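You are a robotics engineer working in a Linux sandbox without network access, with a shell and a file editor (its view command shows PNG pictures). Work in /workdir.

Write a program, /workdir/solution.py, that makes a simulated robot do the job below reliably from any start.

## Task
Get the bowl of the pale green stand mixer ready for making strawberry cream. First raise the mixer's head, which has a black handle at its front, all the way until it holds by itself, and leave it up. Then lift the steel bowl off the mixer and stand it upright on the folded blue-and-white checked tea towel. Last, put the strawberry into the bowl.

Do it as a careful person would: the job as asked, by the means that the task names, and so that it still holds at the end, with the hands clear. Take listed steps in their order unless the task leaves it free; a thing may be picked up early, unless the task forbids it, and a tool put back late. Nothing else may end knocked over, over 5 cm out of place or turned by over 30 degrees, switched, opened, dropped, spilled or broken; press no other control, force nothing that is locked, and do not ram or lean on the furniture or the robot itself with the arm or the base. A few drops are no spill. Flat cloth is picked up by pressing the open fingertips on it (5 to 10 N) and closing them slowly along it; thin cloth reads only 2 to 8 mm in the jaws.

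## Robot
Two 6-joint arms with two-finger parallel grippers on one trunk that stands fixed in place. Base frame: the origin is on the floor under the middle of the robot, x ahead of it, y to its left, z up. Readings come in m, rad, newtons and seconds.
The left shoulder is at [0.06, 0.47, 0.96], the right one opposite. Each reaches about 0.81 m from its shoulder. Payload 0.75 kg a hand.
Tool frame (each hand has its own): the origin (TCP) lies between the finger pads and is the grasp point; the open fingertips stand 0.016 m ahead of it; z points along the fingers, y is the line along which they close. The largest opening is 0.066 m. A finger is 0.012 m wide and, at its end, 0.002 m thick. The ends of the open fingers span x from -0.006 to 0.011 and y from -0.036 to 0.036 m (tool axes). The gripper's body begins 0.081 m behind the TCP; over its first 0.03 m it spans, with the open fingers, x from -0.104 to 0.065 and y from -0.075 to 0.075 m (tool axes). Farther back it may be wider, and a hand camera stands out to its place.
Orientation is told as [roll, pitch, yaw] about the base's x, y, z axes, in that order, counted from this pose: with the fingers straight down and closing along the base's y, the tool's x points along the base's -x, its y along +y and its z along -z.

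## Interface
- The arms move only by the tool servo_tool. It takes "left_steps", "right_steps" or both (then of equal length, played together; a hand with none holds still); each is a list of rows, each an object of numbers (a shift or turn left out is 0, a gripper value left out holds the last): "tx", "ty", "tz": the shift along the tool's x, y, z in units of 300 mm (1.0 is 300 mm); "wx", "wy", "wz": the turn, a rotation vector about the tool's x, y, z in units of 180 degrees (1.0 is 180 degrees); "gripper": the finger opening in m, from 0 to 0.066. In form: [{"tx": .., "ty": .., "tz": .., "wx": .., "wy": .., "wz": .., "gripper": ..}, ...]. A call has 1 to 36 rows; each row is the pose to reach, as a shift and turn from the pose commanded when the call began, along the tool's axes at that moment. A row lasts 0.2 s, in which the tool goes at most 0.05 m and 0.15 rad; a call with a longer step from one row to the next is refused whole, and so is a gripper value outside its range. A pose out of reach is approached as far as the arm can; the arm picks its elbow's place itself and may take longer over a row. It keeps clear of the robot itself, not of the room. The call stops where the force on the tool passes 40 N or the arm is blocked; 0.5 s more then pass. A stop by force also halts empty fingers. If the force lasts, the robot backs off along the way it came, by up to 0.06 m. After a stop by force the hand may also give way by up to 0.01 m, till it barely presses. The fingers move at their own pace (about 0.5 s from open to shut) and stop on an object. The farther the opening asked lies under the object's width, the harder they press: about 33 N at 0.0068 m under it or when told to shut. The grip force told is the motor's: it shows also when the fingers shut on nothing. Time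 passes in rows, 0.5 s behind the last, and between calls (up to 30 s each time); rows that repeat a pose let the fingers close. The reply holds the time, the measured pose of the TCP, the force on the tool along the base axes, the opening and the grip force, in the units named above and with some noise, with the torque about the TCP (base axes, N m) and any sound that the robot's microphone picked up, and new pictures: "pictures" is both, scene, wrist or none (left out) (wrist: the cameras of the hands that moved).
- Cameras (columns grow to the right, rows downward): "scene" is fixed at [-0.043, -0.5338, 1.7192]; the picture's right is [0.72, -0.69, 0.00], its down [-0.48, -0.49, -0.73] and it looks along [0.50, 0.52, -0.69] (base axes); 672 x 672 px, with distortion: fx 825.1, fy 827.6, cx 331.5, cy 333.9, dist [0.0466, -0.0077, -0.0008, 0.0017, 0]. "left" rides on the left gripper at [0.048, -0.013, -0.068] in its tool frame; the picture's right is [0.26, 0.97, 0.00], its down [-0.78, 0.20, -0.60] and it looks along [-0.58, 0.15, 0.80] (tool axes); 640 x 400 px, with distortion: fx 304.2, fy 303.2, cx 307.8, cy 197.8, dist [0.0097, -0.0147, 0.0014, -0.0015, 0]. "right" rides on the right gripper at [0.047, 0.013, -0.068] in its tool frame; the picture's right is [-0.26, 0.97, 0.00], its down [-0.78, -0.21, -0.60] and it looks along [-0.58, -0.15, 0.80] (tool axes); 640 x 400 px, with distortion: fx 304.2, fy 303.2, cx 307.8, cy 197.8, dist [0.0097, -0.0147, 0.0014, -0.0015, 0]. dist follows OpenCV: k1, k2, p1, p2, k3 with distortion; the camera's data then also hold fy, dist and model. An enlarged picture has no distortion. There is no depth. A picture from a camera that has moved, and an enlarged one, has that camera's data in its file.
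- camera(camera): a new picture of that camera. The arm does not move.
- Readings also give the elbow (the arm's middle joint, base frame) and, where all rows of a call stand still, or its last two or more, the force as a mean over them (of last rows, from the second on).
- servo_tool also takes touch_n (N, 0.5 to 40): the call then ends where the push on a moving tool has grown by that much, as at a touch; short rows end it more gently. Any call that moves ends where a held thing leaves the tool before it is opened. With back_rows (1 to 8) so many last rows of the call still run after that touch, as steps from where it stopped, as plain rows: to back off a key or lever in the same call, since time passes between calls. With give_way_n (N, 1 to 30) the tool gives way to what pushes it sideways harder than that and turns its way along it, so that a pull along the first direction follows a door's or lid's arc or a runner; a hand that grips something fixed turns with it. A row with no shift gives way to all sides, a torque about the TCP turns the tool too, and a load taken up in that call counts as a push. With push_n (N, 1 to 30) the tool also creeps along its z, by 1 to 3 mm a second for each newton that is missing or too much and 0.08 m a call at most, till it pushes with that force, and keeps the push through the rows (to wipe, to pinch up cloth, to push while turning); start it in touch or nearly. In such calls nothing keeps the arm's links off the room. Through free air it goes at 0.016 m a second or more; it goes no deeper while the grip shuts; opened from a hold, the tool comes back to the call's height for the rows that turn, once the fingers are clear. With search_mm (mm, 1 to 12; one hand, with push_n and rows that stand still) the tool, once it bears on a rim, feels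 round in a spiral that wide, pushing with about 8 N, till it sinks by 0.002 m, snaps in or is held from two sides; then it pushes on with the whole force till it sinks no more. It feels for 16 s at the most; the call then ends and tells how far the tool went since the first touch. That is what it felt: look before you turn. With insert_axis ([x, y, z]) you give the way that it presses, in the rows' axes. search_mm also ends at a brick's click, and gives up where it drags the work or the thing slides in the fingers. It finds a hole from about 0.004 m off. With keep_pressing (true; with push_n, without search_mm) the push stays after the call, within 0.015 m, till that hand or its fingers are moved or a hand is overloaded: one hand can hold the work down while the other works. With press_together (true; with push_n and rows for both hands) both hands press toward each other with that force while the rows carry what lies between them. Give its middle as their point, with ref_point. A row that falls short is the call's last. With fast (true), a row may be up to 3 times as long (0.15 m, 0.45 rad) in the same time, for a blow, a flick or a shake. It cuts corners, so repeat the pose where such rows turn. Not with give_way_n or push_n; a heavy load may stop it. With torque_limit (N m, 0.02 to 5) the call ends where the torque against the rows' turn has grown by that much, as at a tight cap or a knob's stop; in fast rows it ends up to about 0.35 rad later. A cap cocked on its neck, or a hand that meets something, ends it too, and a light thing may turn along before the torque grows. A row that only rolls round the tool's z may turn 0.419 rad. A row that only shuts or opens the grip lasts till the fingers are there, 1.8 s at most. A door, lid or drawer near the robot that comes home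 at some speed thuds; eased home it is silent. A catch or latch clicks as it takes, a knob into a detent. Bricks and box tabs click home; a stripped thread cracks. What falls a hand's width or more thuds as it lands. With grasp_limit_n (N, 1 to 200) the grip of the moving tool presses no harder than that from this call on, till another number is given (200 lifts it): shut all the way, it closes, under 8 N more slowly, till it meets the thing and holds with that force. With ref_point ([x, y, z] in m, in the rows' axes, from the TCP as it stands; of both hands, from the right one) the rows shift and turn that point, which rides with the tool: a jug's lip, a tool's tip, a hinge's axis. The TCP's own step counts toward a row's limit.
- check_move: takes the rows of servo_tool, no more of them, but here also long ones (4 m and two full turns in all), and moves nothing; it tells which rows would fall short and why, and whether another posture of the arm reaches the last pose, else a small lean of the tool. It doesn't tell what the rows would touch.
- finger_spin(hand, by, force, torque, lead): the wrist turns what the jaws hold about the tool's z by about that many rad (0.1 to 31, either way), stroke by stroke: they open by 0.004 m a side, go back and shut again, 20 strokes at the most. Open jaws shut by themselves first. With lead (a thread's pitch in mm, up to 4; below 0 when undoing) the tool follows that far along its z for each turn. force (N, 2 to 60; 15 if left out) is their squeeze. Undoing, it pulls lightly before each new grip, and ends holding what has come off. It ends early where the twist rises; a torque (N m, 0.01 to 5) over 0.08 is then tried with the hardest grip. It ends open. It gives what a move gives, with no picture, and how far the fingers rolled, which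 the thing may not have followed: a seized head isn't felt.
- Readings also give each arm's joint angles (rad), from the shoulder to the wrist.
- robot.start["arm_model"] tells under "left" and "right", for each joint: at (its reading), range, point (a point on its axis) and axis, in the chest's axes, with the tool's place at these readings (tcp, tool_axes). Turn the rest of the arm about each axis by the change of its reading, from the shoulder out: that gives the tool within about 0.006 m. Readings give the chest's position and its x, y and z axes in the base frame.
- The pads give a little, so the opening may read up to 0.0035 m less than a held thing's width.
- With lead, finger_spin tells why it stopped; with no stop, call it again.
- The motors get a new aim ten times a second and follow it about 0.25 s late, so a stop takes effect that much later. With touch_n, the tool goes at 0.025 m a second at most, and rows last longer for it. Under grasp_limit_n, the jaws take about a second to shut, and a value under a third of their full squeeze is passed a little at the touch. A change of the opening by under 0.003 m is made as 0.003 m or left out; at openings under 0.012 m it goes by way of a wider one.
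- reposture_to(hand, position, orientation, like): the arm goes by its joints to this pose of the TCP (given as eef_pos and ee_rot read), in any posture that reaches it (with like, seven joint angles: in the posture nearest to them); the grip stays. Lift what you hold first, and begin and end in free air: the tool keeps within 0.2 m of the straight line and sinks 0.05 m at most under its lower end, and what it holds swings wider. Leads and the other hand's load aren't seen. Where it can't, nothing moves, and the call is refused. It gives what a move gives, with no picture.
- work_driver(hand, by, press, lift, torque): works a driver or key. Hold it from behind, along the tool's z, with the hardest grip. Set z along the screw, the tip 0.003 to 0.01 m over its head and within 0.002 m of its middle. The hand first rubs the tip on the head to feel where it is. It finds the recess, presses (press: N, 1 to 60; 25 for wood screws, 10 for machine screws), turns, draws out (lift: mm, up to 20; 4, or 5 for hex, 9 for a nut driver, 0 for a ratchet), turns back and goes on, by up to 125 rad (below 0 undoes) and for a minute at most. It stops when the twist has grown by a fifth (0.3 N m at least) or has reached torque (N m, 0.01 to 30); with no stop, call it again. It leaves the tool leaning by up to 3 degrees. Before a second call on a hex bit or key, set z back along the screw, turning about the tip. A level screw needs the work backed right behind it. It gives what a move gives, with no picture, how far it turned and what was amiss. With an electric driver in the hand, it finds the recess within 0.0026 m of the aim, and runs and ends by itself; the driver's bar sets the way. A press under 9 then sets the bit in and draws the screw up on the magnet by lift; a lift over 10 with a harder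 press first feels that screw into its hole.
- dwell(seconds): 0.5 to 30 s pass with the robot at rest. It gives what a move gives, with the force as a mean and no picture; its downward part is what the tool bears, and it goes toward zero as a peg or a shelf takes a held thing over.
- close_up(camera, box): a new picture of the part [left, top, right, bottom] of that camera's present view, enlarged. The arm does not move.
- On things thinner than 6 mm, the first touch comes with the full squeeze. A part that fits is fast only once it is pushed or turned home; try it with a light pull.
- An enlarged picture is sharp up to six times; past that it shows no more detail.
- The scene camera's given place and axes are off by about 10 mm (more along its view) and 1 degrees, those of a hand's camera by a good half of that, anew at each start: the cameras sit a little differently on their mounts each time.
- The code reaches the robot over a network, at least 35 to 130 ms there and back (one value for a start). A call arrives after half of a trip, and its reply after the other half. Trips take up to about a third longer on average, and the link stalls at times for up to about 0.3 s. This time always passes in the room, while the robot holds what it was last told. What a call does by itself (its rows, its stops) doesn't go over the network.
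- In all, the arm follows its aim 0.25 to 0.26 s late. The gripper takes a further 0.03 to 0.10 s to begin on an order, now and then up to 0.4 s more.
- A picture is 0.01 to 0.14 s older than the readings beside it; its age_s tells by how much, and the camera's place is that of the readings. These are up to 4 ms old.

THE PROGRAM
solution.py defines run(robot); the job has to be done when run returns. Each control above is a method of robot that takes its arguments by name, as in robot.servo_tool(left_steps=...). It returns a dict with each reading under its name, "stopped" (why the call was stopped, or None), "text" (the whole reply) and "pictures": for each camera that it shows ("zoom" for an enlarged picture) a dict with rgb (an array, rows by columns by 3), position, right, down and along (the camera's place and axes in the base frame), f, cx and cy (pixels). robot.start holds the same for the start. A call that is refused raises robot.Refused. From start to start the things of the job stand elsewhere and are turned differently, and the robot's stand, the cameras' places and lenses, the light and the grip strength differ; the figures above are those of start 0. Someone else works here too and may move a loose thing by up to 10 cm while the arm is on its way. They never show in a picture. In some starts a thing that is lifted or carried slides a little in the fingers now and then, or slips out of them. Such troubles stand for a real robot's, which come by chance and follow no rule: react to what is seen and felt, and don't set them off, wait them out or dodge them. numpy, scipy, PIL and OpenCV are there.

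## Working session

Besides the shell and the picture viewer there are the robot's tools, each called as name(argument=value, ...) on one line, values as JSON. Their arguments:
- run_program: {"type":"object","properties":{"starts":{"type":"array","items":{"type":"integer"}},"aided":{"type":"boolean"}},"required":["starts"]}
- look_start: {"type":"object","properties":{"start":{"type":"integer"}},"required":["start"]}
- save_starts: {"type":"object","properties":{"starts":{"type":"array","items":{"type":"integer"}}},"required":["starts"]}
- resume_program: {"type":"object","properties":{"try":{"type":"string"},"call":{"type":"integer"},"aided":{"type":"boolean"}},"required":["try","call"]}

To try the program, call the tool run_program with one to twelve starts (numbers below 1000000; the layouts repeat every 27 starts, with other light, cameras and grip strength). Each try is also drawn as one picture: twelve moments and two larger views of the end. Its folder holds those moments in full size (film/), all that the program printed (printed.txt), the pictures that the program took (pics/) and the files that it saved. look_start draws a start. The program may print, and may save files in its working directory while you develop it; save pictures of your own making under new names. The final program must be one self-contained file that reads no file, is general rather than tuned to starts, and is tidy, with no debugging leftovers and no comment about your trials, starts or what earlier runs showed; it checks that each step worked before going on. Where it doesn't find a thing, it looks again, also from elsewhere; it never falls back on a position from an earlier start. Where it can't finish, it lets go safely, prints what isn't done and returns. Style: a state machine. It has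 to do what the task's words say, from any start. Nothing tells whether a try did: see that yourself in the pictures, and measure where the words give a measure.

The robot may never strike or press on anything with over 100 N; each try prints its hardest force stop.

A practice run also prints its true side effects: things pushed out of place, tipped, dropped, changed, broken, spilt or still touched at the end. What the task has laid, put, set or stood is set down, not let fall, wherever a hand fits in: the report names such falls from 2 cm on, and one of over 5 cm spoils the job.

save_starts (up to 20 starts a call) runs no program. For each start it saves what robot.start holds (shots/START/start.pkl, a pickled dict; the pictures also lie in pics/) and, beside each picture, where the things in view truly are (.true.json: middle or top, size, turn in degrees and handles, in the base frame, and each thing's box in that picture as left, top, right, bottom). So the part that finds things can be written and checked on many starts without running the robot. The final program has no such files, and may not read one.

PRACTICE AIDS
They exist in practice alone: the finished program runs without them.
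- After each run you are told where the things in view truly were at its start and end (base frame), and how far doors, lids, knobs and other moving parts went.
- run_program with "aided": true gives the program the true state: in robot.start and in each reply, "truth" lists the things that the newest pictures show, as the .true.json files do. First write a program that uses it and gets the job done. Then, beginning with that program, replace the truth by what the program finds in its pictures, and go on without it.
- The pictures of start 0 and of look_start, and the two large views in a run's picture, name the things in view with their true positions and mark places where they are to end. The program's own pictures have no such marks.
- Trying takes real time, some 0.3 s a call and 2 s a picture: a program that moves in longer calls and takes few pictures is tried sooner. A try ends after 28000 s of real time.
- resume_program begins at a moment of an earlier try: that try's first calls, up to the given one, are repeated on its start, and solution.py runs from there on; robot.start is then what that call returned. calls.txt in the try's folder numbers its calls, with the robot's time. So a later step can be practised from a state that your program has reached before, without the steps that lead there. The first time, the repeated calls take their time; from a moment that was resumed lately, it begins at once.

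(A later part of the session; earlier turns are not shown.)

View /workdir/runs/065_start228/film.png

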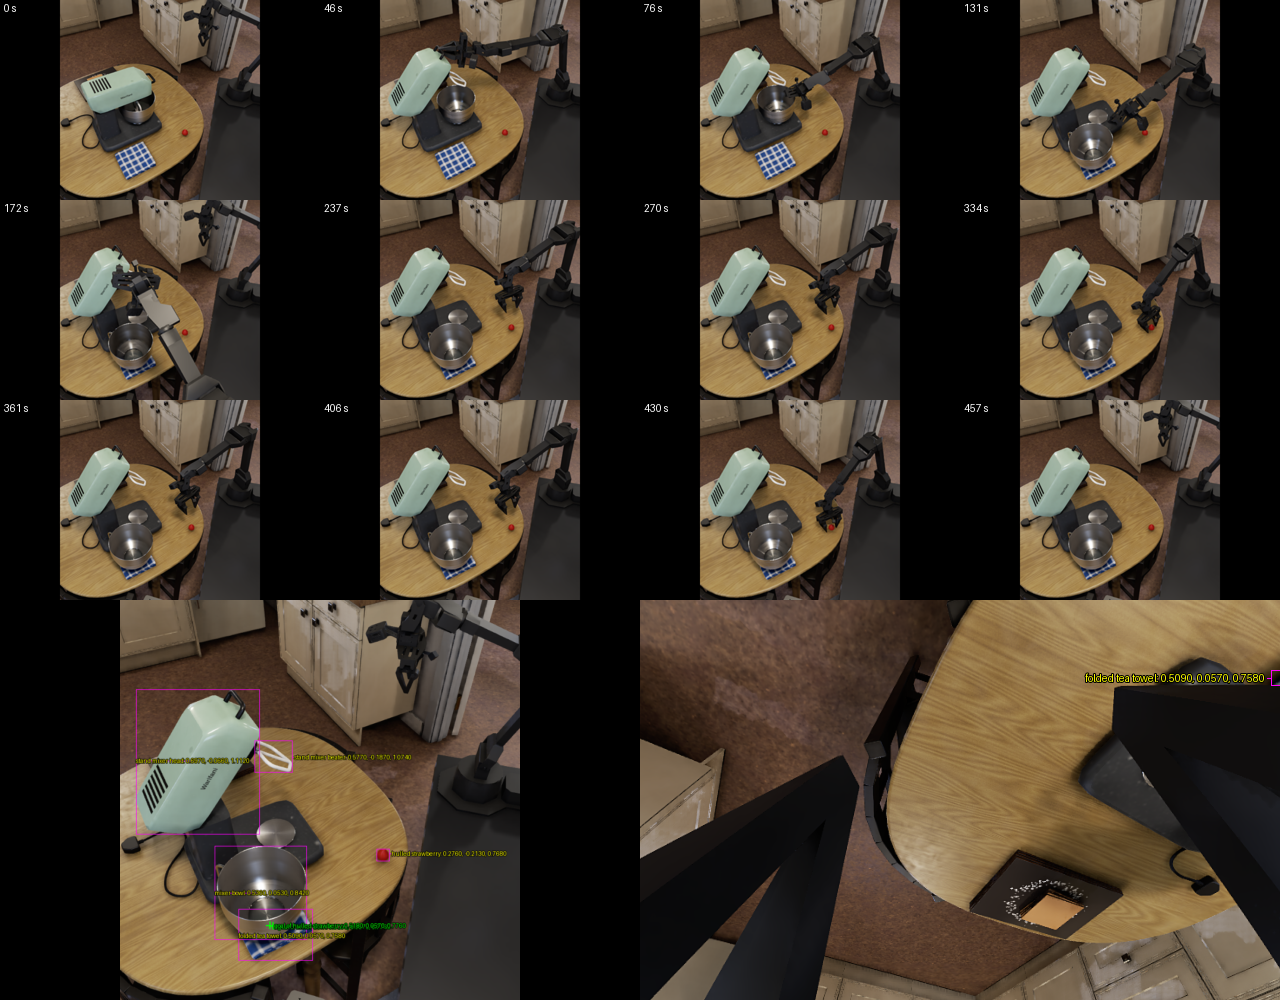

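```bash
cd /workdir/runs/065_start228 && ls pics | grep png | tr '\n' ' '; echo; awk 'NR>=84{printf "%s:%s%s ", $1, $2, substr($4,1,1)}' calls.txt; ls film
```

```text
000_left.png 000_right.png 000_scene.png 003_right.png 006_right.png 008_right.png 041_scene.png 042_scene.png 043_scene.png 046_right.png 062_scene.png 086_scene.png 087_scene.png 088_scene.png 097_left.png 100_left.png 103_left.png 104_left.png 105_scene.png 106_scene.png 107_scene.png 111_right.png 112_right.png 115_right.png 125_scene.png 126_scene.png 127_scene.png 129_right.png 130_right.png 132_right.png 147_scene.png 148_scene.png 149_scene.png 151_right.png 152_right.png 156_right.png 171_scene.png 172_scene.png 173_scene.png 175_right.png 176_right.png 178_right.png 194_scene.png 195_scene.png 196_scene.png 198_right.png 199_right.png 201_right.png 217_scene.png 218_scene.png 219_scene.png 221_right.png 222_right.png 224_right.png 239_scene.png 240_scene.png 241_scene.png 
84:198.3c 85:215.9s 86:219.2s 87:219.3c 88:219.5c 89:221.4s 90:222.4s 91:222.6c 92:224.4s 93:225.3s 94:226.5s 95:227.4s 96:228.7s 97:230.1s 98:234.1s 99:236.5s 100:236.7c 101:237.3c 102:237.9c 103:247.9s 104:248.1c 105:248.3c 106:250.0s 107:250.1c 108:252.0s 109:252.9s 110:254.1s 111:254.9s 112:256.2s 113:257.2s 114:258.5s 115:259.3s 116:261.1s 117:262.5s 118:266.4s 119:268.7s 120:268.8c 121:269.6c 122:270.2c 123:282.2s 124:282.3c 125:282.5c 126:284.3s 127:285.4s 128:285.5c 129:287.6s 130:288.4s 131:289.6s 132:290.5s 133:291.7s 134:292.6s 135:293.9s 136:294.9s 137:296.1s 138:303.4s 139:309.4s 140:313.7s 141:315.9s 142:316.1c 143:316.8c 144:317.3c 145:328.0s 146:328.1c 147:328.3c 148:330.0s 149:330.1c 150:332.0s 151:332.9s 152:334.1s 153:335.0s 154:336.2s 155:337.1s 156:338.3s 157:339.2s 158:340.4s 159:347.7s 160:353.8s 161:358.1s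 162:360.3s 163:360.5c 164:361.3c 165:361.9c 166:373.6s 167:373.7c 168:373.9c 169:375.6s 170:375.7c 171:377.6s 172:378.5s 173:379.7s 174:380.6s 175:381.8s 176:382.7s 177:383.9s 178:384.7s 179:386.0s 180:393.2s 181:399.3s 182:403.6s 183:406.1s 184:406.2c 185:407.1c 186:407.7c 187:419.3s 188:419.4c 189:419.6c 190:421.3s 191:421.5c 192:423.5s 193:424.4s 194:425.6s 195:426.6s 196:427.9s 197:428.8s 198:430.0s 199:430.9s 200:432.2s 201:439.4s 202:445.5s 203:449.7s 204:452.0s 205:452.2c 206:453.0c 207:453.7c 208:456.9s 00_0s.png
01_46s.png
02_76s.png
03_131s.png
04_172s.png
05_237s.png
06_270s.png
07_334s.png
08_361s.png
09_406s.png
10_430s.png
11_457s.png
```

```bash
cd /workdir; ls runs | tail -5; sed -n 95,185p runs/065_start228/calls.txt | cut -c1-220; cat runs/065_start228/printed.txt
```

```text
065_start231
065_start232
065_start233
065_start234
065_start235
95 227.4 s servo_tool
96 228.7 s servo_tool
97 230.1 s servo_tool
98 234.1 s servo_tool
99 236.5 s servo_tool
100 236.7 s camera
101 237.3 s camera
102 237.9 s camera
103 247.9 s servo_tool
104 248.1 s camera
105 248.3 s camera
106 250.0 s servo_tool
107 250.1 s camera
108 252.0 s servo_tool
109 252.9 s servo_tool
110 254.1 s servo_tool
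111 254.9 s servo_tool
112 256.2 s servo_tool
113 257.2 s servo_tool
114 258.5 s servo_tool
115 259.3 s servo_tool
116 261.1 s servo_tool
117 262.5 s servo_tool
118 266.4 s servo_tool
119 268.7 s servo_tool
120 268.8 s camera
121 269.6 s camera
122 270.2 s camera
123 282.2 s servo_tool
124 282.3 s camera
125 282.5 s camera
126 284.3 s servo_tool
127 285.4 s servo_tool
128 285.5 s camera
129 287.6 s servo_tool
130 288.4 s servo_tool
131 289.6 s servo_tool
132 290.5 s servo_tool
133 291.7 s servo_tool
134 292.6 s servo_tool
135 293.9 s servo_tool
136 294.9 s servo_tool
137 296.1 s servo_tool
138 303.4 s servo_tool
139 309.4 s servo_tool
140 313.7 s servo_tool
141 315.9 s servo_tool
142 316.1 s camera
143 316.8 s camera
144 317.3 s camera
145 328.0 s servo_tool
146 328.1 s camera
147 328.3 s camera
148 330.0 s servo_tool
149 330.1 s camera
150 332.0 s servo_tool
151 332.9 s servo_tool
152 334.1 s servo_tool
153 335.0 s servo_tool
154 336.2 s servo_tool
155 337.1 s servo_tool
156 338.3 s servo_tool
157 339.2 s servo_tool
158 340.4 s servo_tool
159 347.7 s servo_tool
160 353.8 s servo_tool
161 358.1 s servo_tool
162 360.3 s servo_tool
163 360.5 s camera
164 361.3 s camera
165 361.9 s camera
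166 373.6 s servo_tool
167 373.7 s camera
168 373.9 s camera
169 375.6 s servo_tool
170 375.7 s camera
171 377.6 s servo_tool
172 378.5 s servo_tool
173 379.7 s servo_tool
174 380.6 s servo_tool
175 381.8 s servo_tool
176 382.7 s servo_tool
177 383.9 s servo_tool
178 384.7 s servo_tool
179 386.0 s servo_tool
180 393.2 s servo_tool
181 399.3 s servo_tool
182 403.6 s servo_tool
183 406.1 s servo_tool
184 406.2 s camera
185 407.1 s camera
Trouble: the strawberry is not where it was.
Trouble: the right arm was stopped.
Trouble: the right arm was stopped.
Trouble: the fingers missed the strawberry.
Trouble: the fingers missed the strawberry.
Trouble: the fingers missed the strawberry.
Trouble: the fingers missed the strawberry.
Not done: putting the strawberry into the bowl.
```

```bash
cd /workdir/dev; wc -l *.py | tail -60; cat d_arm.py
```

```text
     9 p2.py
    17 p3.py
    17 p4.py
    14 p5.py
     9 p6.py
    20 p7.py
    19 t1.py
     4 t10.py
     3 t11.py
    15 t12.py
    12 t13.py
    19 t14.py
    53 t15.py
     5 t16.py
     5 t17.py
    11 t18.py
     8 t19.py
    10 t2.py
    17 t20.py
    27 t21.py
    19 t22.py
    15 t23.py
    15 t24.py
    19 t25.py
    11 t26.py
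    20 t27.py
    17 t28.py
     9 t29.py
    10 t3.py
    11 t30.py
    14 t4.py
     6 t5.py
     7 t6.py
    12 t7.py
    15 t8.py
    14 t9.py
    30 util.py
    42 vis.py
     1 x0.py
    14 x1.py
    12 x10.py
     1 x11.py
    10 x12.py
    12 x13.py
     8 x14.py
    14 x15.py
     1 x16.py
    14 x17.py
     3 x18.py
    23 x19.py
    19 x2.py
    11 x3.py
    29 x4.py
    30 x5.py
    14 x6.py
    15 x7.py
     6 x8.py
    25 x9.py
   132 z_dev.py
  3599 total
# ---------------------------------------------------------------- the arms

UPPER_ARM, FOREARM, HAND_LENGTH, ELBOW_OFFSET = 0.3059, 0.3, 0.2, 0.196
JOINT_LOW = np.array([-2.93, -1.7, 0.4, -2.93, -1.72, -2.93])
JOINT_HIGH = np.array([2.93, 1.12, 2.98, 2.93, 2.08, 2.93])
JOINT_SPARE = 0.07
STRAIGHT_ELBOW, STRAIGHT_ELBOW_LADEN, STRAIGHT_ELBOW_SINKING = 1.1, 1.55, 0.9
SOFTNESS = np.array([1, 1, 1, 2, 2, 2])
MOST_SAG = np.array([0.02, 0.035, 0.025, 0.03, 0.03, 0.03])
BOWL_LOAD = np.array([0.03, 0.03, 0.018, 0.06, 0.06, 0.33])
LOAD_DOUBT = np.array([0.006, 0.012, 0.008, 0.015, 0.015, 0.015])
LADEN_REACH = 0.495
LOST_AIM, PAUSE_ROWS = 0.075, 1.5
LINK_RADIUS = 0.035
STAND_FRONT, STAND_TOP = 0.115, -0.11


class Trouble(Exception):
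    """A step did not work out."""


def linkage(q):
    """Elbow, wrist and tool pose for six joint angles, counted from the shoulder."""
    swivel = about_z(q[0])
    forearm = swivel @ about_y(q[1] + q[2])
    elbow = swivel @ about_y(q[1] + ELBOW_OFFSET)[:, 2] * UPPER_ARM
    wrist = elbow + forearm[:, 2] * FOREARM
    axes = forearm @ about_z(q[3]) @ about_y(q[4]) @ about_z(q[5])
    return elbow, wrist, pose(wrist + axes[:, 2] * HAND_LENGTH, axes)


def in_range(q):
    return (JOINT_LOW < q).all() and (JOINT_HIGH > q).all()


def postures(tool):
    """The joint angles that put the tool at a pose counted from the shoulder."""
    wrist = tool[:3, 3] - tool[:3, 2] * HAND_LENGTH
    cosine = (wrist @ wrist - UPPER_ARM ** 2 - FOREARM ** 2) / (2 * UPPER_ARM * FOREARM)
    if abs(cosine) > 1:
        return []
    bend = np.arccos(cosine)
    lean = np.arctan2(norm(wrist[:2]), wrist[2]) - np.arctan2(FOREARM * np.sin(bend), UPPER_ARM + FOREARM * cosine)
    m = (about_z(azimuth(wrist)) @ about_y(lean + bend)).T @ tool[:3, :3]
    options = [np.array([azimuth(wrist), lean - ELBOW_OFFSET, bend + ELBOW_OFFSET, azimuth(s * m[:, 2]),
                         s * np.arccos(np.clip(m[2, 2], -1, 1)), np.arctan2(s * m[2, 1], -s * m[2, 0])])
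               for s in (1, -1)]
    return [q for q in options if in_range(q)]


def nearest_posture(tool, q):
    return min(postures(tool), key=lambda option: np.abs(option - q).sum(), default=None)


def eased_posture(tool, q, shoulder=JOINT_LOW[1]):
    """Joint angles near q that come close to a pose, with the shoulder not raised beyond an angle; and their miss."""
    def miss(p):
        return np.r_[gap(linkage(p)[2], tool) * [1, 1, 2, 0.12, 0.12, 0.12], 0.004 * (p - q)]

    low, high = JOINT_LOW - JOINT_SPARE, JOINT_HIGH + JOINT_SPARE
    low[1] = min(shoulder, JOINT_HIGH[1])
    result = least_squares(miss, np.clip(q, low + 1e-6, high - 1e-6), bounds=(low, high), max_nfev=15)
    return result.x, norm(result.fun)


def joint_steps(a, b, pitch):
    """Joint angles on the straight way from a to b, without a."""
    return list(np.linspace(a, b, int(np.abs(b - a).max() / pitch) + 2)[1:])


def droop(q):
    """How far each motor's aim lies from its joint when the empty arm rests."""
    return np.array([0, 0.0126 - 0.07 * norm(linkage(q)[1][:2]), 0.003, 0, -0.006, 0])


def in_strokes(path, straight, hold_tip):
    """A path in which a nearly straight arm turns shoulder and elbow only both up or both down.

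    Turning against each other, their friction would read as a collision. The wrist keeps the hand's
    orientation through the strokes, or with hold_tip its place.
    """
    def bent_to(q, pair):
        wrist, tool = linkage(np.r_[q[0], pair, q[3:]])[1], linkage(q)[2]
        axes = tool[:3, :3]
        if hold_tip:
            axes = turn(np.cross(axes[:, 2], unit(tool[:3, 3] - wrist))) @ axes
        posture = nearest_posture(pose(wrist + axes[:, 2] * HAND_LENGTH, axes), q)
        return posture if posture is not None and np.abs(posture - q).max() < 0.3 else np.r_[q[0], pair, q[3:]]

    fine = [q for a, b in zip(path, path[1:]) for q in joint_steps(a, b, 0.015)]
    result, last = [path[0]], path[0]
    for k, q in enumerate(fine, 1):
        if q[2] > straight:
            result.append(q)
        elif k == len(fine) or (np.abs(q - last) > [0.06, 0.03, 0.05, 0.15, 0.15, 0.15]).any():
            pair = result[-1][1:3]
            rising, sinking = (q[1:3] - pair).min() < -0.007, (q[1:3] - pair).max() > 0.007
            if rising:
                pair = np.minimum(q[1:3], pair - 0.005)
                result.append(bent_to((last + q) / 2 if sinking else q, pair))
            if sinking or not rising:
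                result.append(bent_to(q, np.maximum(q[1:3], pair + 0.005) if sinking else pair))
        else:
            continue
        last = q
    return result


class Arm:
    """One arm. Joint angles are the true ones and poses lie in the mixer's frame, as far as both are known."""

    def __init__(self, robot, side, estimate):
        self.robot, self.side, self.estimate = robot, side, estimate
        self.shoulder = np.add(robot.start["chest position"], robot.start["arm_model"][side]["point"][1])
        self.signs = np.array([-1, 1, 1, -1, 1, -1]) if side == "left" else np.ones(6)
        self.read(robot.start)
        self.rest = self.reading.copy()
        self.mount = inv(pose(self.shoulder) @ linkage(self.reading)[2]) @ camera_pose(robot.start["pictures"][side])
        self.calibrated = self.oriented = False
        self.aim = self.reading + droop(self.reading)
        self.sag, self.load, self.burden, self.overloaded = np.zeros(6), np.zeros(6), None, False
        self.straight, self.least_opening = STRAIGHT_ELBOW, 0.0

    def read(self, reply):
        self.reading = np.delete(reply[self.side + "_joint angles"], 2) * self.signs
        self.opening, self.force = reply[self.side + "_width"], np.array(reply[self.side + "_wrist_force"])

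    @property
    def joints(self):
        return self.reading + self.estimate[self.side]

    @property
    def holding(self):
        return self.least_opening > 0

    @property
    def parked(self):
        return self.rest + self.estimate[self.side]

    @property
    def root(self):
        return self.estimate.base @ pose(self.shoulder)

    @property
    def tool(self):
        return self.tool_at(self.joints)

    def tool_at(self, q):
        return self.root @ linkage(q)[2]

    def parts(self, q):
        """The tool pose and the centre line of the links."""
        elbow, wrist, tool = linkage(q)
        line = np.vstack([np.linspace(0.5 * elbow, elbow, 4), np.linspace(elbow, wrist, 8)[1:]])
        return self.root @ tool, placed(self.root, line)

    def silhouettes(self):
        """Point sets whose hulls cover the arm."""
        tool, line = self.parts(self.joints)
        box = lattice(*[(-LINK_RADIUS, LINK_RADIUS)] * 3, 1)
        return [np.vstack([line[a] + box, line[b] + box]) for a, b in ((0, 3), (3, -1))] + [
            placed(tool, HAND_BODY), placed(tool, fingers(self.opening).reshape(-1, 3))]

    def off_stand(self, points):
        """How far points keep from the platform that carries the arms."""
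        x, _, z = placed(inv(self.root), points).T
        return np.maximum(x - STAND_FRONT, z - STAND_TOP).min()

    def postures(self, tool):
        return postures(inv(self.root) @ tool)

    def trace(self, tools, q, eased=False):
        """Joint angles for a run of nearby poses, going on from q; None if the arm cannot follow them."""
        path = []
        for tool in inv(self.root) @ tools:
            nearest = nearest_posture(tool, q)
            if nearest is None or np.abs(nearest - q).max() > 0.9:
                nearest, miss = eased_posture(tool, q) if eased else (None, np.inf)
                if miss > 0.015:
                    return None
            path.append(nearest)
            q = nearest
        return path

    def call(self, control, **arguments):
        try:
            reply = control(**arguments)
        except self.robot.Refused as refusal:
            raise Trouble(f"the {self.side} arm refused a move ({refusal})")
        self.read(reply)
        if reply["stopped"]:
            self.aim = self.reading.copy()
        if self.opening < self.least_opening:
            self.least_opening = 0.0
            raise Trouble(f"the {self.side} hand lost its hold")
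        return reply

    def command(self, rows, **options):
        return self.call(self.robot.servo_tool, **{self.side + "_steps": rows}, **options)

    def skip_to(self, aim):
        """Goes to a nearby aim by the joints, which also leads through a straight wrist."""
        self.aim, tool = aim, pose(self.shoulder) @ linkage(aim)[2]
        self.call(self.robot.reposture_to, hand=self.side, position=tool[:3, 3].tolist(),
                  orientation=Rotation.from_matrix(tool[:3, :3] * [-1, 1, -1]).as_euler("xyz").tolist(),
                  like=np.insert(aim * self.signs, 2, 0.0).tolist())

    def renew_aim(self):
        """In free air: starts afresh from the joints if the motors' aim cannot be where it is reckoned to be."""
        if np.abs(self.aim - self.reading - droop(self.reading)).max() > LOST_AIM:
            self.sag = np.zeros(6)
            self.skip_to(self.resting_aim(self.reading))

    def resting_aim(self, q):
        return q + droop(q) + self.sag + self.load

    def dead_band(self, q):
        """How much more or less a motor has to be asked for before its joint slides."""
        shoulder = 0.004 + 0.034 * norm(linkage(q)[1][:2]) + 0.2 * min(abs(self.load[1]), 0.04)
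        return np.array([0.003, shoulder, 0.008, 0.003, 0.005, 0.003])

    def aims_for(self, path):
        """Motor aims for a path of readings, each joint led through its dead band, and each joint's last way.

        An aim is repeated where the arm should pause: at the end of a stroke, and at the very end.
        """
        turning_point, band = self.reading, self.dead_band(self.reading)
        slack = np.clip(self.aim - self.resting_aim(self.reading), -band, band)
        way, aims = np.zeros(6), [self.aim]
        for last, goal in zip(path, path[1:]):
            for q in joint_steps(last, goal, 0.02):
                moving = (np.abs(q - turning_point) > 0.0025) | ((q - turning_point) * way > 0)
                way, before = np.where(moving, np.sign(q - turning_point), way), way
                turning_point = np.where(moving, q, turning_point)
                if q[2] < self.straight and moving[1] != moving[2]:
                    way[1:3] = way[1] if moving[1] else way[2]
                if q[2] < self.straight and way[1] * before[1] < 0:
                    aims.append(aims[-1])
                aim = self.resting_aim(q) + np.where(way == 0, slack, self.dead_band(q) * way)
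                aims += joint_steps(aims[-1], aim, 0.005)
        return aims + aims[-1:], way

    def follow(self, aims, pace, floor=None):
        """Plays motor aims as rows of servo_tool; False if the move was stopped or fell short.

        With a floor it goes row by row, and counts the last aim as reached once the hand has sunk that low.
        """
        tools = [linkage(aim)[2] for aim in aims]
        steps = np.array([np.r_[norm(gap(a, b).reshape(2, 3), axis=1) / [0.036, 0.11], np.abs(q - p) / 0.14].max()
                          for a, b, p, q in zip(tools, tools[1:], aims, aims[1:])])
        paces = [min(pace, 0.4) if aim[2] < self.straight else pace for aim in aims[1:]]
        length = np.cumsum(np.r_[0, np.where(steps < 1e-7, PAUSE_ROWS, steps / paces)])
        marks = np.searchsorted(length, np.linspace(0, length[-1], int(length[-1]) + 2)[1:])
        origin, count = tools[0], 36 if floor is None else 1
        for first in range(0, len(marks), count):
            part = marks[first:first + count]
            rows = [gap(pose(), inv(origin) @ tools[mark]) / np.repeat([0.3, np.pi], 3) for mark in part]
            self.aim, origin = aims[part[-1]], tools[part[-1]]
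            reply = self.command([dict(zip(("tx", "ty", "tz", "wx", "wy", "wz"), row.tolist())) for row in rows])
            if reply["stopped"]:
                return False
            if "would meet" in reply["text"]:
                self.aim = self.resting_aim(self.reading)
                raise Trouble(f"the {self.side} arm came too near the robot itself")
            if "out of reach" in reply["text"]:
                reached = linkage(self.resting_aim(self.reading))[2]
                done = first + np.argmin([norm(gap(reached, tools[mark])) for mark in part])
                self.skip_to(aims[marks[min(done + 3, len(marks) - 1)]])
                return False
            if floor is not None and self.tool[2, 3] < floor:
                self.aim = aims[-1]
                break
        return True

    def bearable(self, q):
        """Joint angles like q in which elbow and wrist take over what an overloaded shoulder cannot raise."""
        shoulder = self.joints[1]
        return eased_posture(linkage(q)[2], q, shoulder)[0] if self.overloaded and q[1] < shoulder else q

    def play(self, path, pace=1.0, loaded=False, hold_tip=False, floor=None):
        """Moves through a list of joint angles and notes the sag, or the load; False if the move was stopped."""
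        if self.burden is not None:
            usual = self.usual_load()
            far_out = norm(linkage(self.reading)[1][:2]) > LADEN_REACH
            self.overloaded |= far_out or self.load[1] < usual[1] - 1.5 * LOAD_DOUBT[1]
            self.load = np.clip(self.load, usual - LOAD_DOUBT, usual + LOAD_DOUBT)
        readings = [self.reading] + [self.bearable(q) - self.estimate[self.side] for q in path]
        aims, way = self.aims_for(in_strokes(readings, self.straight, hold_tip))
        if not self.follow(aims, pace, floor):
            self.overloaded = self.burden is not None
            return False
        lead, band = self.aim - self.resting_aim(self.reading), self.dead_band(self.reading)
        if np.abs(lead).max() > 0.15:
            other = nearest_posture(linkage(self.aim)[2], self.reading)
            self.aim = self.aim if other is None else other
            return True
        surplus = lead - np.where(way == 0, np.clip(lead, -band, band), band * way)
        if loaded or self.burden is not None:
            self.load = self.load + surplus
        else:
            self.sag = np.clip(self.sag + surplus, -MOST_SAG, MOST_SAG)
        return True

    def rates(self, direction, point=(0, 0, 0)):
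        """How fast each joint carries a point of the hand in a direction."""
        return np.array([(placed(self.tool_at(self.joints + d), point) - placed(self.tool, point)) @ direction
                         for d in np.eye(6) * 1e-4]) * 1e4

    def usual_load(self):
        return BOWL_LOAD * self.rates(UP, self.burden)

    def take_up(self, burden):
        """Bears the bowl's weight, which hangs at that point of the tool frame."""
        self.burden, self.straight = burden, STRAIGHT_ELBOW_LADEN
        self.load = self.usual_load()

    def put_down(self):
        self.burden, self.load, self.overloaded = None, np.zeros(6), False

    def direct_load(self, direction, most):
        """Turns the lead that bears a load into one that presses in that direction only, and no longer than most."""
        rates = self.rates(direction)
        length = min(rates @ self.load, most - rates @ (self.sag + droop(self.reading)))
        self.load = SOFTNESS * rates * length / (rates @ (SOFTNESS * rates))

    @property
    def stretching_force(self):
        """The part of the force reading that points away from the shoulder."""
        return self.force @ unit(linkage(self.reading)[1])

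    def relax(self):
        """Takes the motors' lead back, since a joint creeps on under it."""
        self.follow(list(np.linspace(self.aim, self.resting_aim(self.reading), 12)), 0.4)

    def unload(self):
        """Stops bearing on what the hand holds."""
        if self.load.any():
            self.put_down()
            self.relax()

    def open(self, opening=OPEN):
        self.least_opening = 0.0
        self.command([{"gripper": opening}] * 3)

    def grasp(self, least, most, force=200):
        """Shuts the fingers; True if they stop between these openings. From then on a slip is noticed."""
        self.command([{"gripper": 0.0}] * (3 if force > 10 else 9), grasp_limit_n=force)
        held = least < self.opening < most
        self.least_opening = least * held
        return held
```

```bash
cd /workdir/dev; cat g_job.py
```

```text
# ---------------------------------------------------------------- the job

STEPS = {"head": "raising the mixer's head", "bowl": "standing the bowl on the towel",
         "berry": "putting the strawberry into the bowl"}
MOST_TRIES, MOST_TROUBLES = 7, 25
MIXER = ("head", "handle", "foot")
LANDMARKS = MIXER + ("rim",)
HEAD_UP, HEAD_HOLDS = 46.5 * DEG, 44 * DEG
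BOWL_CENTRED, BOWL_ON_TOWEL, BOWL_TILT = 0.025, 0.04, 6 * DEG
BERRY_FORCE = 6.0
LOOKOUTS = np.array([(0.0, -0.3, 1.5, 0, 1.1, 0), (0.6, -0.3, 1.5, 0, 0.9, 0), (1.0, -0.3, 1.5, 0, 1.1, 0)])


class Job:
    """A state machine: each state is a method that gives the next state.

    The checks of the three steps lead one to the next. They are gone through after each step and after any trouble.
    """

    def __init__(self, robot):
        self.robot = robot
        self.estimate, self.world = Estimate(), World()
        self.arms = {side: Arm(robot, side, self.estimate) for side in ("left", "right")}
        self.planner = Planner(self.world, self.arms)
        self.hold = self.goal = None
        self.tries = dict.fromkeys(STEPS, 0)
        self.done = set()

    # Looking

    def picture(self, name):
        return self.robot.camera(camera=name)["pictures"][name]

    def view(self, name, picture=None):
        """A view through a camera, and that camera's pose as a function of the estimate."""
        picture = picture or self.picture(name)
        given = camera_pose(picture)
        occluders = [points for side, arm in self.arms.items() if side != name for points in arm.silhouettes()]
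        if name == "scene":
            def camera(estimate):
                return estimate.base @ estimate.with_error(name, given)
        else:
            arm = self.arms[name]
            reading, root = arm.reading, pose(arm.shoulder)
            mount = inv(root @ linkage(reading)[2]) @ given
            occluders += list(placed(arm.tool, fingers(arm.opening, FINGER_WEDGE)))
            if isinstance(self.hold, BerryGrip) and arm.holding:
                occluders.append(placed(arm.tool, HELD_BERRY))

            def camera(estimate):
                return estimate.base @ root @ linkage(reading + estimate[name])[2] @ estimate.with_error(name, mount)
        return View(picture, camera(self.estimate), occluders), camera

    def calibrate_camera(self, arm, picture):
        """Finds how a hand's camera sits on its mount from where it sees the fingers."""
        wedges = [Solid(points) for points in fingers(arm.opening, FINGER_WEDGE)]

        def outlines(view):
            rows = np.vstack([wedge.outline(view.eye, 0.002) for wedge in wedges])
            return {"fingers": ("any", rows[rows[:, 0, 2] > -0.03])}

        def camera(estimate):
            return estimate.with_error(arm.side, arm.mount)

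        fit, after = self.estimate.fit(View(picture, arm.mount), camera, outlines, (0.0005, 0.002))
        arm.calibrated = fit.holds("fingers", 40, 0.75)
        if arm.calibrated:
            self.estimate.adopt(after)

    def look(self, name, things=LANDMARKS):
        """Takes a picture and corrects the estimate by the known things in it; gives the view and if that worked."""
        picture = self.picture(name)
        if name != "scene" and not self.arms[name].calibrated and self.arms[name].opening > OPEN - 0.003:
            self.calibrate_camera(self.arms[name], picture)
        self.estimate.loosen("mixer" if name == "scene" else name, 0.05 if name == "scene" else 0.1)
        view, camera = self.view(name, picture)
        noise = (0.001, 0.002 if name == "scene" else 0.004)
        fit, after = self.estimate.fit(view, camera, self.world.outlines(*things), noise)
        if not (fit.holds(None, 22, 0.55) or fit.holds("rim", 14, 0.7) or fit.holds("rim", 35, 0.62)):
            return view, False
        self.estimate.adopt(after)
        return fit.view, True

    def locate_mixer(self, name, picture=None):
        """Looks for the shut mixer anywhere in a picture, and for the towel and the strawberry round it."""
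        view, camera = self.view(name, picture)

        def tried(guess):
            self.estimate.guess_mixer(guess)
            return self.estimate.fit(view, camera, self.world.outlines(*LANDMARKS), (0.001, 0.002))

        def support(option):
            fit = option[0]
            return sum(fit.found.values()) * (fit.holds("head", 40, 0.6) and fit.holds("rim", 15, 0.65))

        best = max(map(tried, mixer_guesses(view, self.world)), key=support, default=None)
        if not best or not support(best):
            self.estimate.guess_mixer(pose())
            return False
        fit, after = tried(inv(best[1].base))
        self.estimate.adopt(after)
        self.world.towel = find_towel(fit.view, self.world)
        self.world.berry = find_berry(fit.view, self.world)
        return True

    def inspect(self, arm, target, distance, things=LANDMARKS, tries=3, margin=0.09):
        """Looks at a target with a hand's camera, from one place after another."""
        eyes = []
        for q in itertools.islice(self.planner.viewpoints(arm, target, distance, margin), 150):
            eye = (arm.tool_at(q) @ arm.mount)[:3, 3]
            if all(norm(eye - other) > 0.4 * distance for other in eyes):
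                eyes.append(eye)
                if self.planner.route(arm, q):
                    self.go(arm, q)
                    yield self.look(arm.side, things)
                if len(eyes) == tries:
                    return

    def search(self, finder, targets, things=LANDMARKS):
        """What a finder makes out: in the scene camera, then there with the arms away, then in the hands' cameras."""
        def views():
            yield self.look("scene", things)[0]
            if self.park():
                yield self.look("scene", things)[0]
            for target in targets:
                for arm in sorted(self.arms.values(), key=lambda arm: norm(arm.root[:3, 3] - target)):
                    for view, _ in self.inspect(arm, target, 0.35, things, tries=2):
                        yield view

        return first_found(finder(view, self.world) for view in views())

    def get_bearings(self, arm, *targets):
        """Shows the mixer or its bowl to a hand's camera, so that this arm knows where it is."""
        if not any([any(seen for _, seen in self.inspect(arm, target, 0.3)) for target in targets]):
            raise Trouble(f"the {arm.side} hand's camera does not make out the mixer")
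        arm.oriented = True

    def plan(self, planning):
        """A plan that begins with a grip, made anew if that grip's arm first has to get its bearings."""
        plan = planning()
        if plan[0].arm.oriented:
            return plan
        self.get_bearings(plan[0].arm, self.world.head_front, self.world.bowl[:3, 3])
        return self.plan(planning)

    # Moving

    def settle(self, arm, goal, tolerance=0.003, **options):
        """Takes up what the soft joints have fallen short of a goal."""
        goal = arm.bearable(goal)
        for _ in range(3):
            if norm(gap(arm.tool, arm.tool_at(goal)) * np.repeat([1, 0.1], 3)) < tolerance:
                return
            arm.play([goal], **options)

    def swing(self, arm, goal, margin=0.04, pace=1.0):
        """Goes to a posture through free air, if need be by way of the resting posture."""
        for _ in range(5):
            arm.renew_aim()
            way = self.planner.route(arm, goal, margin) or self.planner.route(arm, arm.parked, margin)
            if way is None:
                raise Trouble(f"the {arm.side} arm has no free way")
            if arm.play(way, pace) and np.abs(arm.joints - goal).max() < 0.15:
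                return
        raise Trouble(f"the {arm.side} arm does not get through")

    def park(self, but=None):
        """Brings the arms back to where they rested at first; True if one had to move."""
        away = [arm for arm in self.arms.values() if arm is not but and np.abs(arm.joints - arm.parked).max() > 0.15]
        for arm in away:
            self.swing(arm, arm.parked)
        return bool(away)

    def go(self, arm, goal, **options):
        """Only one arm is at work at a time."""
        self.park(but=arm)
        self.swing(arm, goal, **options)

    def slide(self, arm, tools, pace=0.5, tolerance=0.003, **options):
        """Follows a run of poses that begins about where the hand is."""
        tools = [within_reach(arm, tool) for tool in along(tools)]
        for _ in range(8):
            path = arm.trace(tools, arm.joints, eased=True)
            if path is None:
                raise Trouble(f"the {arm.side} arm cannot follow its way")
            if arm.play(path[1:] or path, pace, **options):
                return self.settle(arm, path[-1], tolerance, **options)
            if arm.joints[2] > max(arm.straight, STRAIGHT_ELBOW):
                break
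            tools = tools[np.argmin([norm(gap(arm.tool, tool)[:3]) for tool in tools]):]
        raise Trouble(f"the {arm.side} arm was stopped")

    def lower(self, arm, height):
        """Sinks a laden hand to a height and hardly further, since pressing on the rim would tip the bowl."""
        low = shifted(arm.tool, UP * min(height - arm.tool[2, 3], -0.003))
        self.slide(arm, [arm.tool, low], 0.18, 1.0, loaded=True, floor=low[2, 3] - 0.003)

    def let_go(self):
        """Opens the hand that is at a thing and draws it back the way it came."""
        grip, arm = self.hold, self.hold.arm
        self.hold, arm.least_opening = None, 0.0
        arm.unload()
        arm.straight = STRAIGHT_ELBOW
        arm.open(grip.opening)
        for _ in range(2):
            with contextlib.suppress(Trouble):
                self.slide(arm, self.planner.way_out(grip), 0.3, 0.02, hold_tip=True)
                break
        arm.open()

    def attempt(self, step, state):
        """The first state of a step that is not done, as long as it has tries left."""
        self.done.discard(step)
        self.tries[step] += 1
        self.planner.variety = 0.01 * max(self.tries[step] - 2, 0)
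        return state if self.tries[step] <= MOST_TRIES else self.finish

    def give_up(self, step, reason):
        print(reason)
        self.done.discard(step)
        return self.finish

    # States: finding the mixer

    def find_mixer(self):
        for side, arm in self.arms.items():
            self.calibrate_camera(arm, self.robot.start["pictures"][side])
        if self.locate_mixer("scene", self.robot.start["pictures"]["scene"]):
            return self.attempt("head", self.grasp_handle)
        for arm in self.arms.values():
            for lookout in LOOKOUTS:
                arm.play([lookout])
                if self.locate_mixer("scene") or self.locate_mixer(arm.side):
                    return self.attempt("head", self.grasp_handle)
            arm.play([arm.rest])
        print("The mixer was not found.")
        return self.report

    # States: the head

    def check_head(self):
        angle = self.search(find_head, [self.world.head_front], ("rim", "foot"))
        if angle is None:
            return self.give_up("head", "The mixer's head cannot be made out.")
        self.world.set_head(np.clip(angle, 0, HEAD_TRAVEL))
        if angle < (HEAD_HOLDS if "head" in self.done or self.tries["head"] > 3 else HEAD_UP):
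            return self.attempt("head", self.grasp_handle)
        self.done.add("head")
        return self.check_bowl

    def grasp_handle(self):
        self.get_bearings(self.planner.handle_grip()[0].arm, self.world.head_front)
        grip, start = self.planner.handle_grip()
        arm, tool = grip.arm, grip.tool(self.world.angle)
        self.go(arm, start)
        self.look(arm.side)
        self.hold = grip
        self.slide(arm, [backed(tool, 0.09), backed(tool, 0.045)])
        self.look(arm.side)
        arm.open(0.04)
        self.slide(arm, [backed(tool, 0.045), backed(tool, 0.03)], hold_tip=True)
        self.slide(arm, [backed(tool, 0.03), tool], pace=0.3, hold_tip=True)
        if not arm.grasp(0.003, 0.018):
            raise Trouble("the fingers missed the handle")
        return self.raise_head

    def push_handle(self, step, lever=0.0):
        """Carries the held handle on by a step, the arm bearing against it along its arc only; False if stopped."""
        grip, arm, angle = self.hold, self.hold.arm, self.world.angle
        grip.go_on_from(angle)
        path = arm.trace(grip.arc(angle, angle + step, lever), arm.joints, eased=True)
        if path is None:
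            return False
        arm.direct_load(raising_direction(arm.tool[:3, 3]), 0.062)
        arm.sag[2] -= 0.0002 * max(arm.stretching_force - 5, 0)
        free = arm.play(path[1:], 0.25, loaded=True, hold_tip=True)
        if not free:
            arm.load *= 0.4
        return free

    def renew_hold(self):
        """Takes the handle, which has slid deep into the jaws, with the fingertips again."""
        arm = self.hold.arm
        arm.unload()
        arm.open(0.018)
        self.slide(arm, [arm.tool, backed(arm.tool, 0.012)], 0.3, 0.006, hold_tip=True)
        if not arm.grasp(0.003, 0.018):
            raise Trouble("the fingers missed the handle")

    def raise_head(self):
        """Where the shoulder is too weak for the head, the wrist levers it up and the shoulder follows unloaded."""
        grip, arm = self.hold, self.hold.arm
        on_pads = arm.opening

        def ahead():
            """How far the handle lies ahead of the grasp point: the jaws widen toward the palm."""
            return np.interp(on_pads - arm.opening, [0.0008, 0.0027, 0.0046], [0.009, 0.002, -0.006])

        def handle_angle():
            return azimuth(backed(arm.tool, -ahead())[[0, 2], 3])

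        zero = handle_angle() - self.world.angle
        step, stalls, levering, renewals = 2 * DEG, 0, bool(grip.side), 0 if grip.side else 2
        for _ in range(80):
            before = self.world.angle
            if levering:
                self.push_handle(0, -LEVER)
                step = np.clip(HEAD_TRAVEL + DEG - before, 1.5 * DEG, 4.6 * DEG)
            free = self.push_handle(step, LEVER * levering)
            self.world.set_head(np.clip(handle_angle() - zero, 0, HEAD_TRAVEL))
            gain, left = self.world.angle - before, HEAD_TRAVEL - self.world.angle
            stalls = stalls + 1 if gain < (0.5 if levering else 0.2) * DEG else 0
            if left < 0.3 * DEG or stalls > 14 or (left < 2.5 * DEG and (stalls > 1 - levering or not free)):
                break
            if 1.5 * DEG < left < 9 * DEG and ahead() < 0.003 and renewals:
                self.renew_hold()
                renewals -= 1
            levering = bool(grip.side) or (left > HEAD_TRAVEL / 2 and (levering or stalls > 7))
            step = np.clip(1.2 * gain, 1.2 * DEG, 5 * DEG if left > 12 * DEG else 2 * DEG)
        self.let_go()
        return self.check_head

    # States: the bowl

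    def check_bowl(self):
        world = self.world
        if world.towel is None or world.off_towel(placed(world.bowl, BOWL_MIDDLE)) > TOWEL_SIDE:
            known = [] if world.towel is None else [world.towel[:3, 3]]
            world.towel = self.search(find_towel, known + list(ROUND_MIXER), MIXER)
            if world.towel is None:
                return self.give_up("bowl", "The towel was not found.")
        found = self.search(find_bowl_and_towel, [world.bowl[:3, 3], world.towel[:3, 3]], MIXER)
        if found is None:
            return self.give_up("bowl", "The bowl was not found.")
        bowl, world.towel = found
        world.set_bowl(bowl)
        allowed = BOWL_ON_TOWEL if "bowl" in self.done or self.tries["bowl"] > 3 else BOWL_CENTRED
        if world.off_towel(placed(bowl, BOWL_FOOT)) > allowed or bowl[2, 2] < np.cos(BOWL_TILT):
            return self.attempt("bowl", self.grasp_bowl)
        self.done.add("bowl")
        return self.finish if "berry" in self.done else self.check_berry

    def grasp_bowl(self):
        grip, start, self.goal = self.plan(self.planner.rim_grip)
        arm, way = grip.arm, grip.way_in(self.world.bowl)
        self.go(arm, start)
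        if not self.look(arm.side, ("rim", "foot"))[1]:
            raise Trouble("the bowl's rim is not where it was")
        self.hold = grip
        self.slide(arm, way[:2])
        arm.open(grip.opening)
        self.slide(arm, way[1:], pace=0.4)
        if not arm.grasp(0.0012, 0.014):
            raise Trouble("the fingers missed the bowl's rim")
        return self.carry_bowl

    def move_bowl(self, way, tolerance):
        """Carries the held bowl through some poses, in short parts so that the arm keeps up with its load."""
        for first in range(0, len(way) - 1, 3):
            tools = [self.hold.tool(bowl) for bowl in way[first:first + 4]]
            self.slide(self.hold.arm, tools, 0.4, tolerance if first + 4 >= len(way) else 0.015)

    def carry_bowl(self):
        grip, arm = self.hold, self.hold.arm
        way = self.planner.carrying(grip, self.goal, arm.joints)[1]
        if way is None:
            raise Trouble("the bowl has no free way")
        arm.take_up(placed(inv(grip.in_bowl), BOWL_MIDDLE))
        self.move_bowl([grip.bowl(), way[0]], 0.007)
        if grip.bowl()[2, 3] < way[0][2, 3] - 0.018:
            raise Trouble("the bowl does not come up")
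        self.move_bowl(way, 0.01)
        return self.aim_bowl

    def aim_bowl(self):
        """Sees how the bowl hangs and where the towel is by now, and brings the bowl upright over it."""
        grip, arm, world = self.hold, self.hold.arm, self.world
        world.set_bowl(grip.bowl())
        view, _ = self.look("scene", MIXER)
        hanging = first_found(fit_bowl(view, world, world.bowl, [shift] * 3 + [swing] * 3, grip.in_bowl[:3, 3])
                              for shift, swing in ((0.004, 0.1), (0.012, 0.2)))
        if hanging is not None:
            world.set_bowl(hanging)
            grip.in_bowl = inv(hanging) @ arm.tool
        towel = find_towel(view, world)
        if towel is not None:
            world.towel = towel
        goals = by_cost(self.planner.bowl_goals(grip, np.arange(-45, 46, 5)))
        way = first_found(self.planner.carrying(grip, goal, arm.joints)[1] for _, goal in goals)
        if way is not None:
            self.move_bowl([world.bowl] + way[1:], 0.02)
        return self.stand_bowl

    def stand_bowl(self):
        """Lowers the held bowl till it stands, and lets go of it."""
        grip, arm, world = self.hold, self.hold.arm, self.world
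        bowl = grip.bowl()
        standing = world.level_under(bowl[:3, 3], 0.04) + BOWL_HEIGHT + arm.tool[2, 3] - bowl[2, 3]
        self.lower(arm, standing)
        arm.put_down()
        self.lower(arm, standing - 0.004)
        world.set_bowl(grip.bowl())
        self.let_go()
        return self.check_head

    # States: the strawberry

    def check_berry(self):
        world, berry = self.world, None
        inside = placed(world.bowl, -UP * (BOWL_DEPTH - BERRY_HEIGHT / 2))
        known = [] if world.berry is None else [world.berry]
        if known and world.in_bowl(world.berry):
            arm = min(self.arms.values(), key=lambda arm: norm(arm.tool[:3, 3] - inside))
            berry = first_found(find_berry(view, world) for view, _ in self.inspect(arm, inside, 0.3, tries=2))
        world.berry = berry if berry is not None else self.search(find_berry, known + [inside] + list(ROUND_MIXER))
        if world.berry is None:
            return self.give_up("berry", "The strawberry was not found.")
        if not world.in_bowl(world.berry):
            return self.attempt("berry", self.grasp_berry)
        self.done.add("berry")
        self.park()
        return self.check_head

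    def follow_berry(self, arm):
        """Takes the strawberry's place from a hand's camera; its size there also tells how high the hand is."""
        view, camera = self.view(arm.side)
        known = self.world.berry
        spots = [view.eye + ray * distance for ray, distance in berry_sightings(view)]
        spot = min(spots, key=lambda spot: norm(spot - known), default=None)
        if spot is None or norm(spot - known) > 0.05:
            raise Trouble("the strawberry is not where it was")
        sighted = placed(inv(view.camera), spot)
        self.estimate.loosen(arm.side, 0.2)
        self.estimate.correct(lambda estimate: placed(camera(estimate), sighted)[2] - known[2], 0.002)
        self.world.berry = placed(camera(self.estimate), sighted) * FLAT + known[2] * UP

    def grasp_berry(self):
        grip, start = self.plan(self.planner.berry_grip)
        arm, world = grip.arm, self.world
        self.go(arm, start)
        self.look(arm.side)
        self.follow_berry(arm)
        if self.planner.hand_room(grip.tool(world.berry), berry=False, table=False) < 0:
            raise Trouble("the strawberry lies too near something else for this grip")
        self.hold = grip
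        self.slide(arm, [arm.tool, backed(grip.tool(world.berry), 0.045)])
        self.follow_berry(arm)
        tool = grip.tool(world.berry)
        self.slide(arm, [arm.tool, backed(tool, 0.035), tool], 0.3, 0.008)
        for _ in range(4):
            arm.relax()
            if round_berry(arm.tool, tool, 0.003):
                break
            self.slide(arm, [arm.tool, tool], 0.3, 0.008)
        if not arm.grasp(0.018, 0.045, BERRY_FORCE):
            raise Trouble("the fingers missed the strawberry")
        if not round_berry(arm.tool, tool, 0.006):
            arm.open()
            raise Trouble("the fingers met the strawberry too far from its middle")
        return self.carry_berry

    def carry_berry(self):
        grip, arm, world = self.hold, self.hold.arm, self.world
        self.slide(arm, self.planner.way_out(grip), 0.4, 0.02)
        world.berry = None
        self.go(arm, grip.above, margin=0.03, pace=0.6)
        if world.in_bowl(grip.goal[:3, 3]) and not self.look(arm.side)[1]:
            bowl = find_standing_bowl(self.look("scene", MIXER)[0], world)
            if bowl is not None:
                grip.goal = shifted(grip.goal, (bowl - world.bowl)[:3, 3] * FLAT)
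                world.set_bowl(bowl)
        top, higher, goal = way_up(grip.goal)[::-1]
        arm.straight = STRAIGHT_ELBOW_SINKING
        self.slide(arm, [arm.tool, top, higher], tolerance=0.008)
        self.slide(arm, [higher, goal], 0.35, 0.005)
        return self.release_berry

    def release_berry(self):
        self.world.berry = self.hold.arm.tool[:3, 3]
        self.let_go()
        return self.check_berry

    # States: trouble and the end

    def recover(self):
        """Puts down what is held and frees the hand."""
        grip, world = self.hold, self.world
        if grip is None:
            return self.check_head
        arm, tool = grip.arm, grip.arm.tool
        holding, arm.least_opening = arm.holding, 0.0
        if isinstance(grip, RimGrip) and arm.burden is not None:
            if holding:
                return self.stand_bowl
            world.set_bowl(grip.bowl())
        if isinstance(grip, BerryGrip) and holding:
            inside = world.in_bowl(tool[:3, 3])
            floor = world.bowl[2, 3] - BOWL_DEPTH if inside else world.level_under(tool[:3, 3], 0.04)
            self.slide(arm, [tool, shifted(tool, UP * (floor + RELEASE_HEIGHT - tool[2, 3]))], 0.3, 0.01)
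            return self.release_berry
        self.let_go()
        return self.check_head

    def finish(self):
        with contextlib.suppress(Trouble):
            self.park()
        return self.report

    def report(self):
        undone = [words for step, words in STEPS.items() if step not in self.done]
        print("Not done: " + "; ".join(undone) + "." if undone else "Done.")

    def run(self):
        state, troubles = self.find_mixer, 0
        while state:
            try:
                state = state()
            except Trouble as trouble:
                print(f"Trouble: {trouble}.")
                troubles += 1
                if not self.tries["head"] or troubles > MOST_TROUBLES + 2:
                    state = self.report
                else:
                    state = self.recover if troubles < MOST_TROUBLES or self.hold else self.finish


def run(robot):
    Job(robot).run()
```

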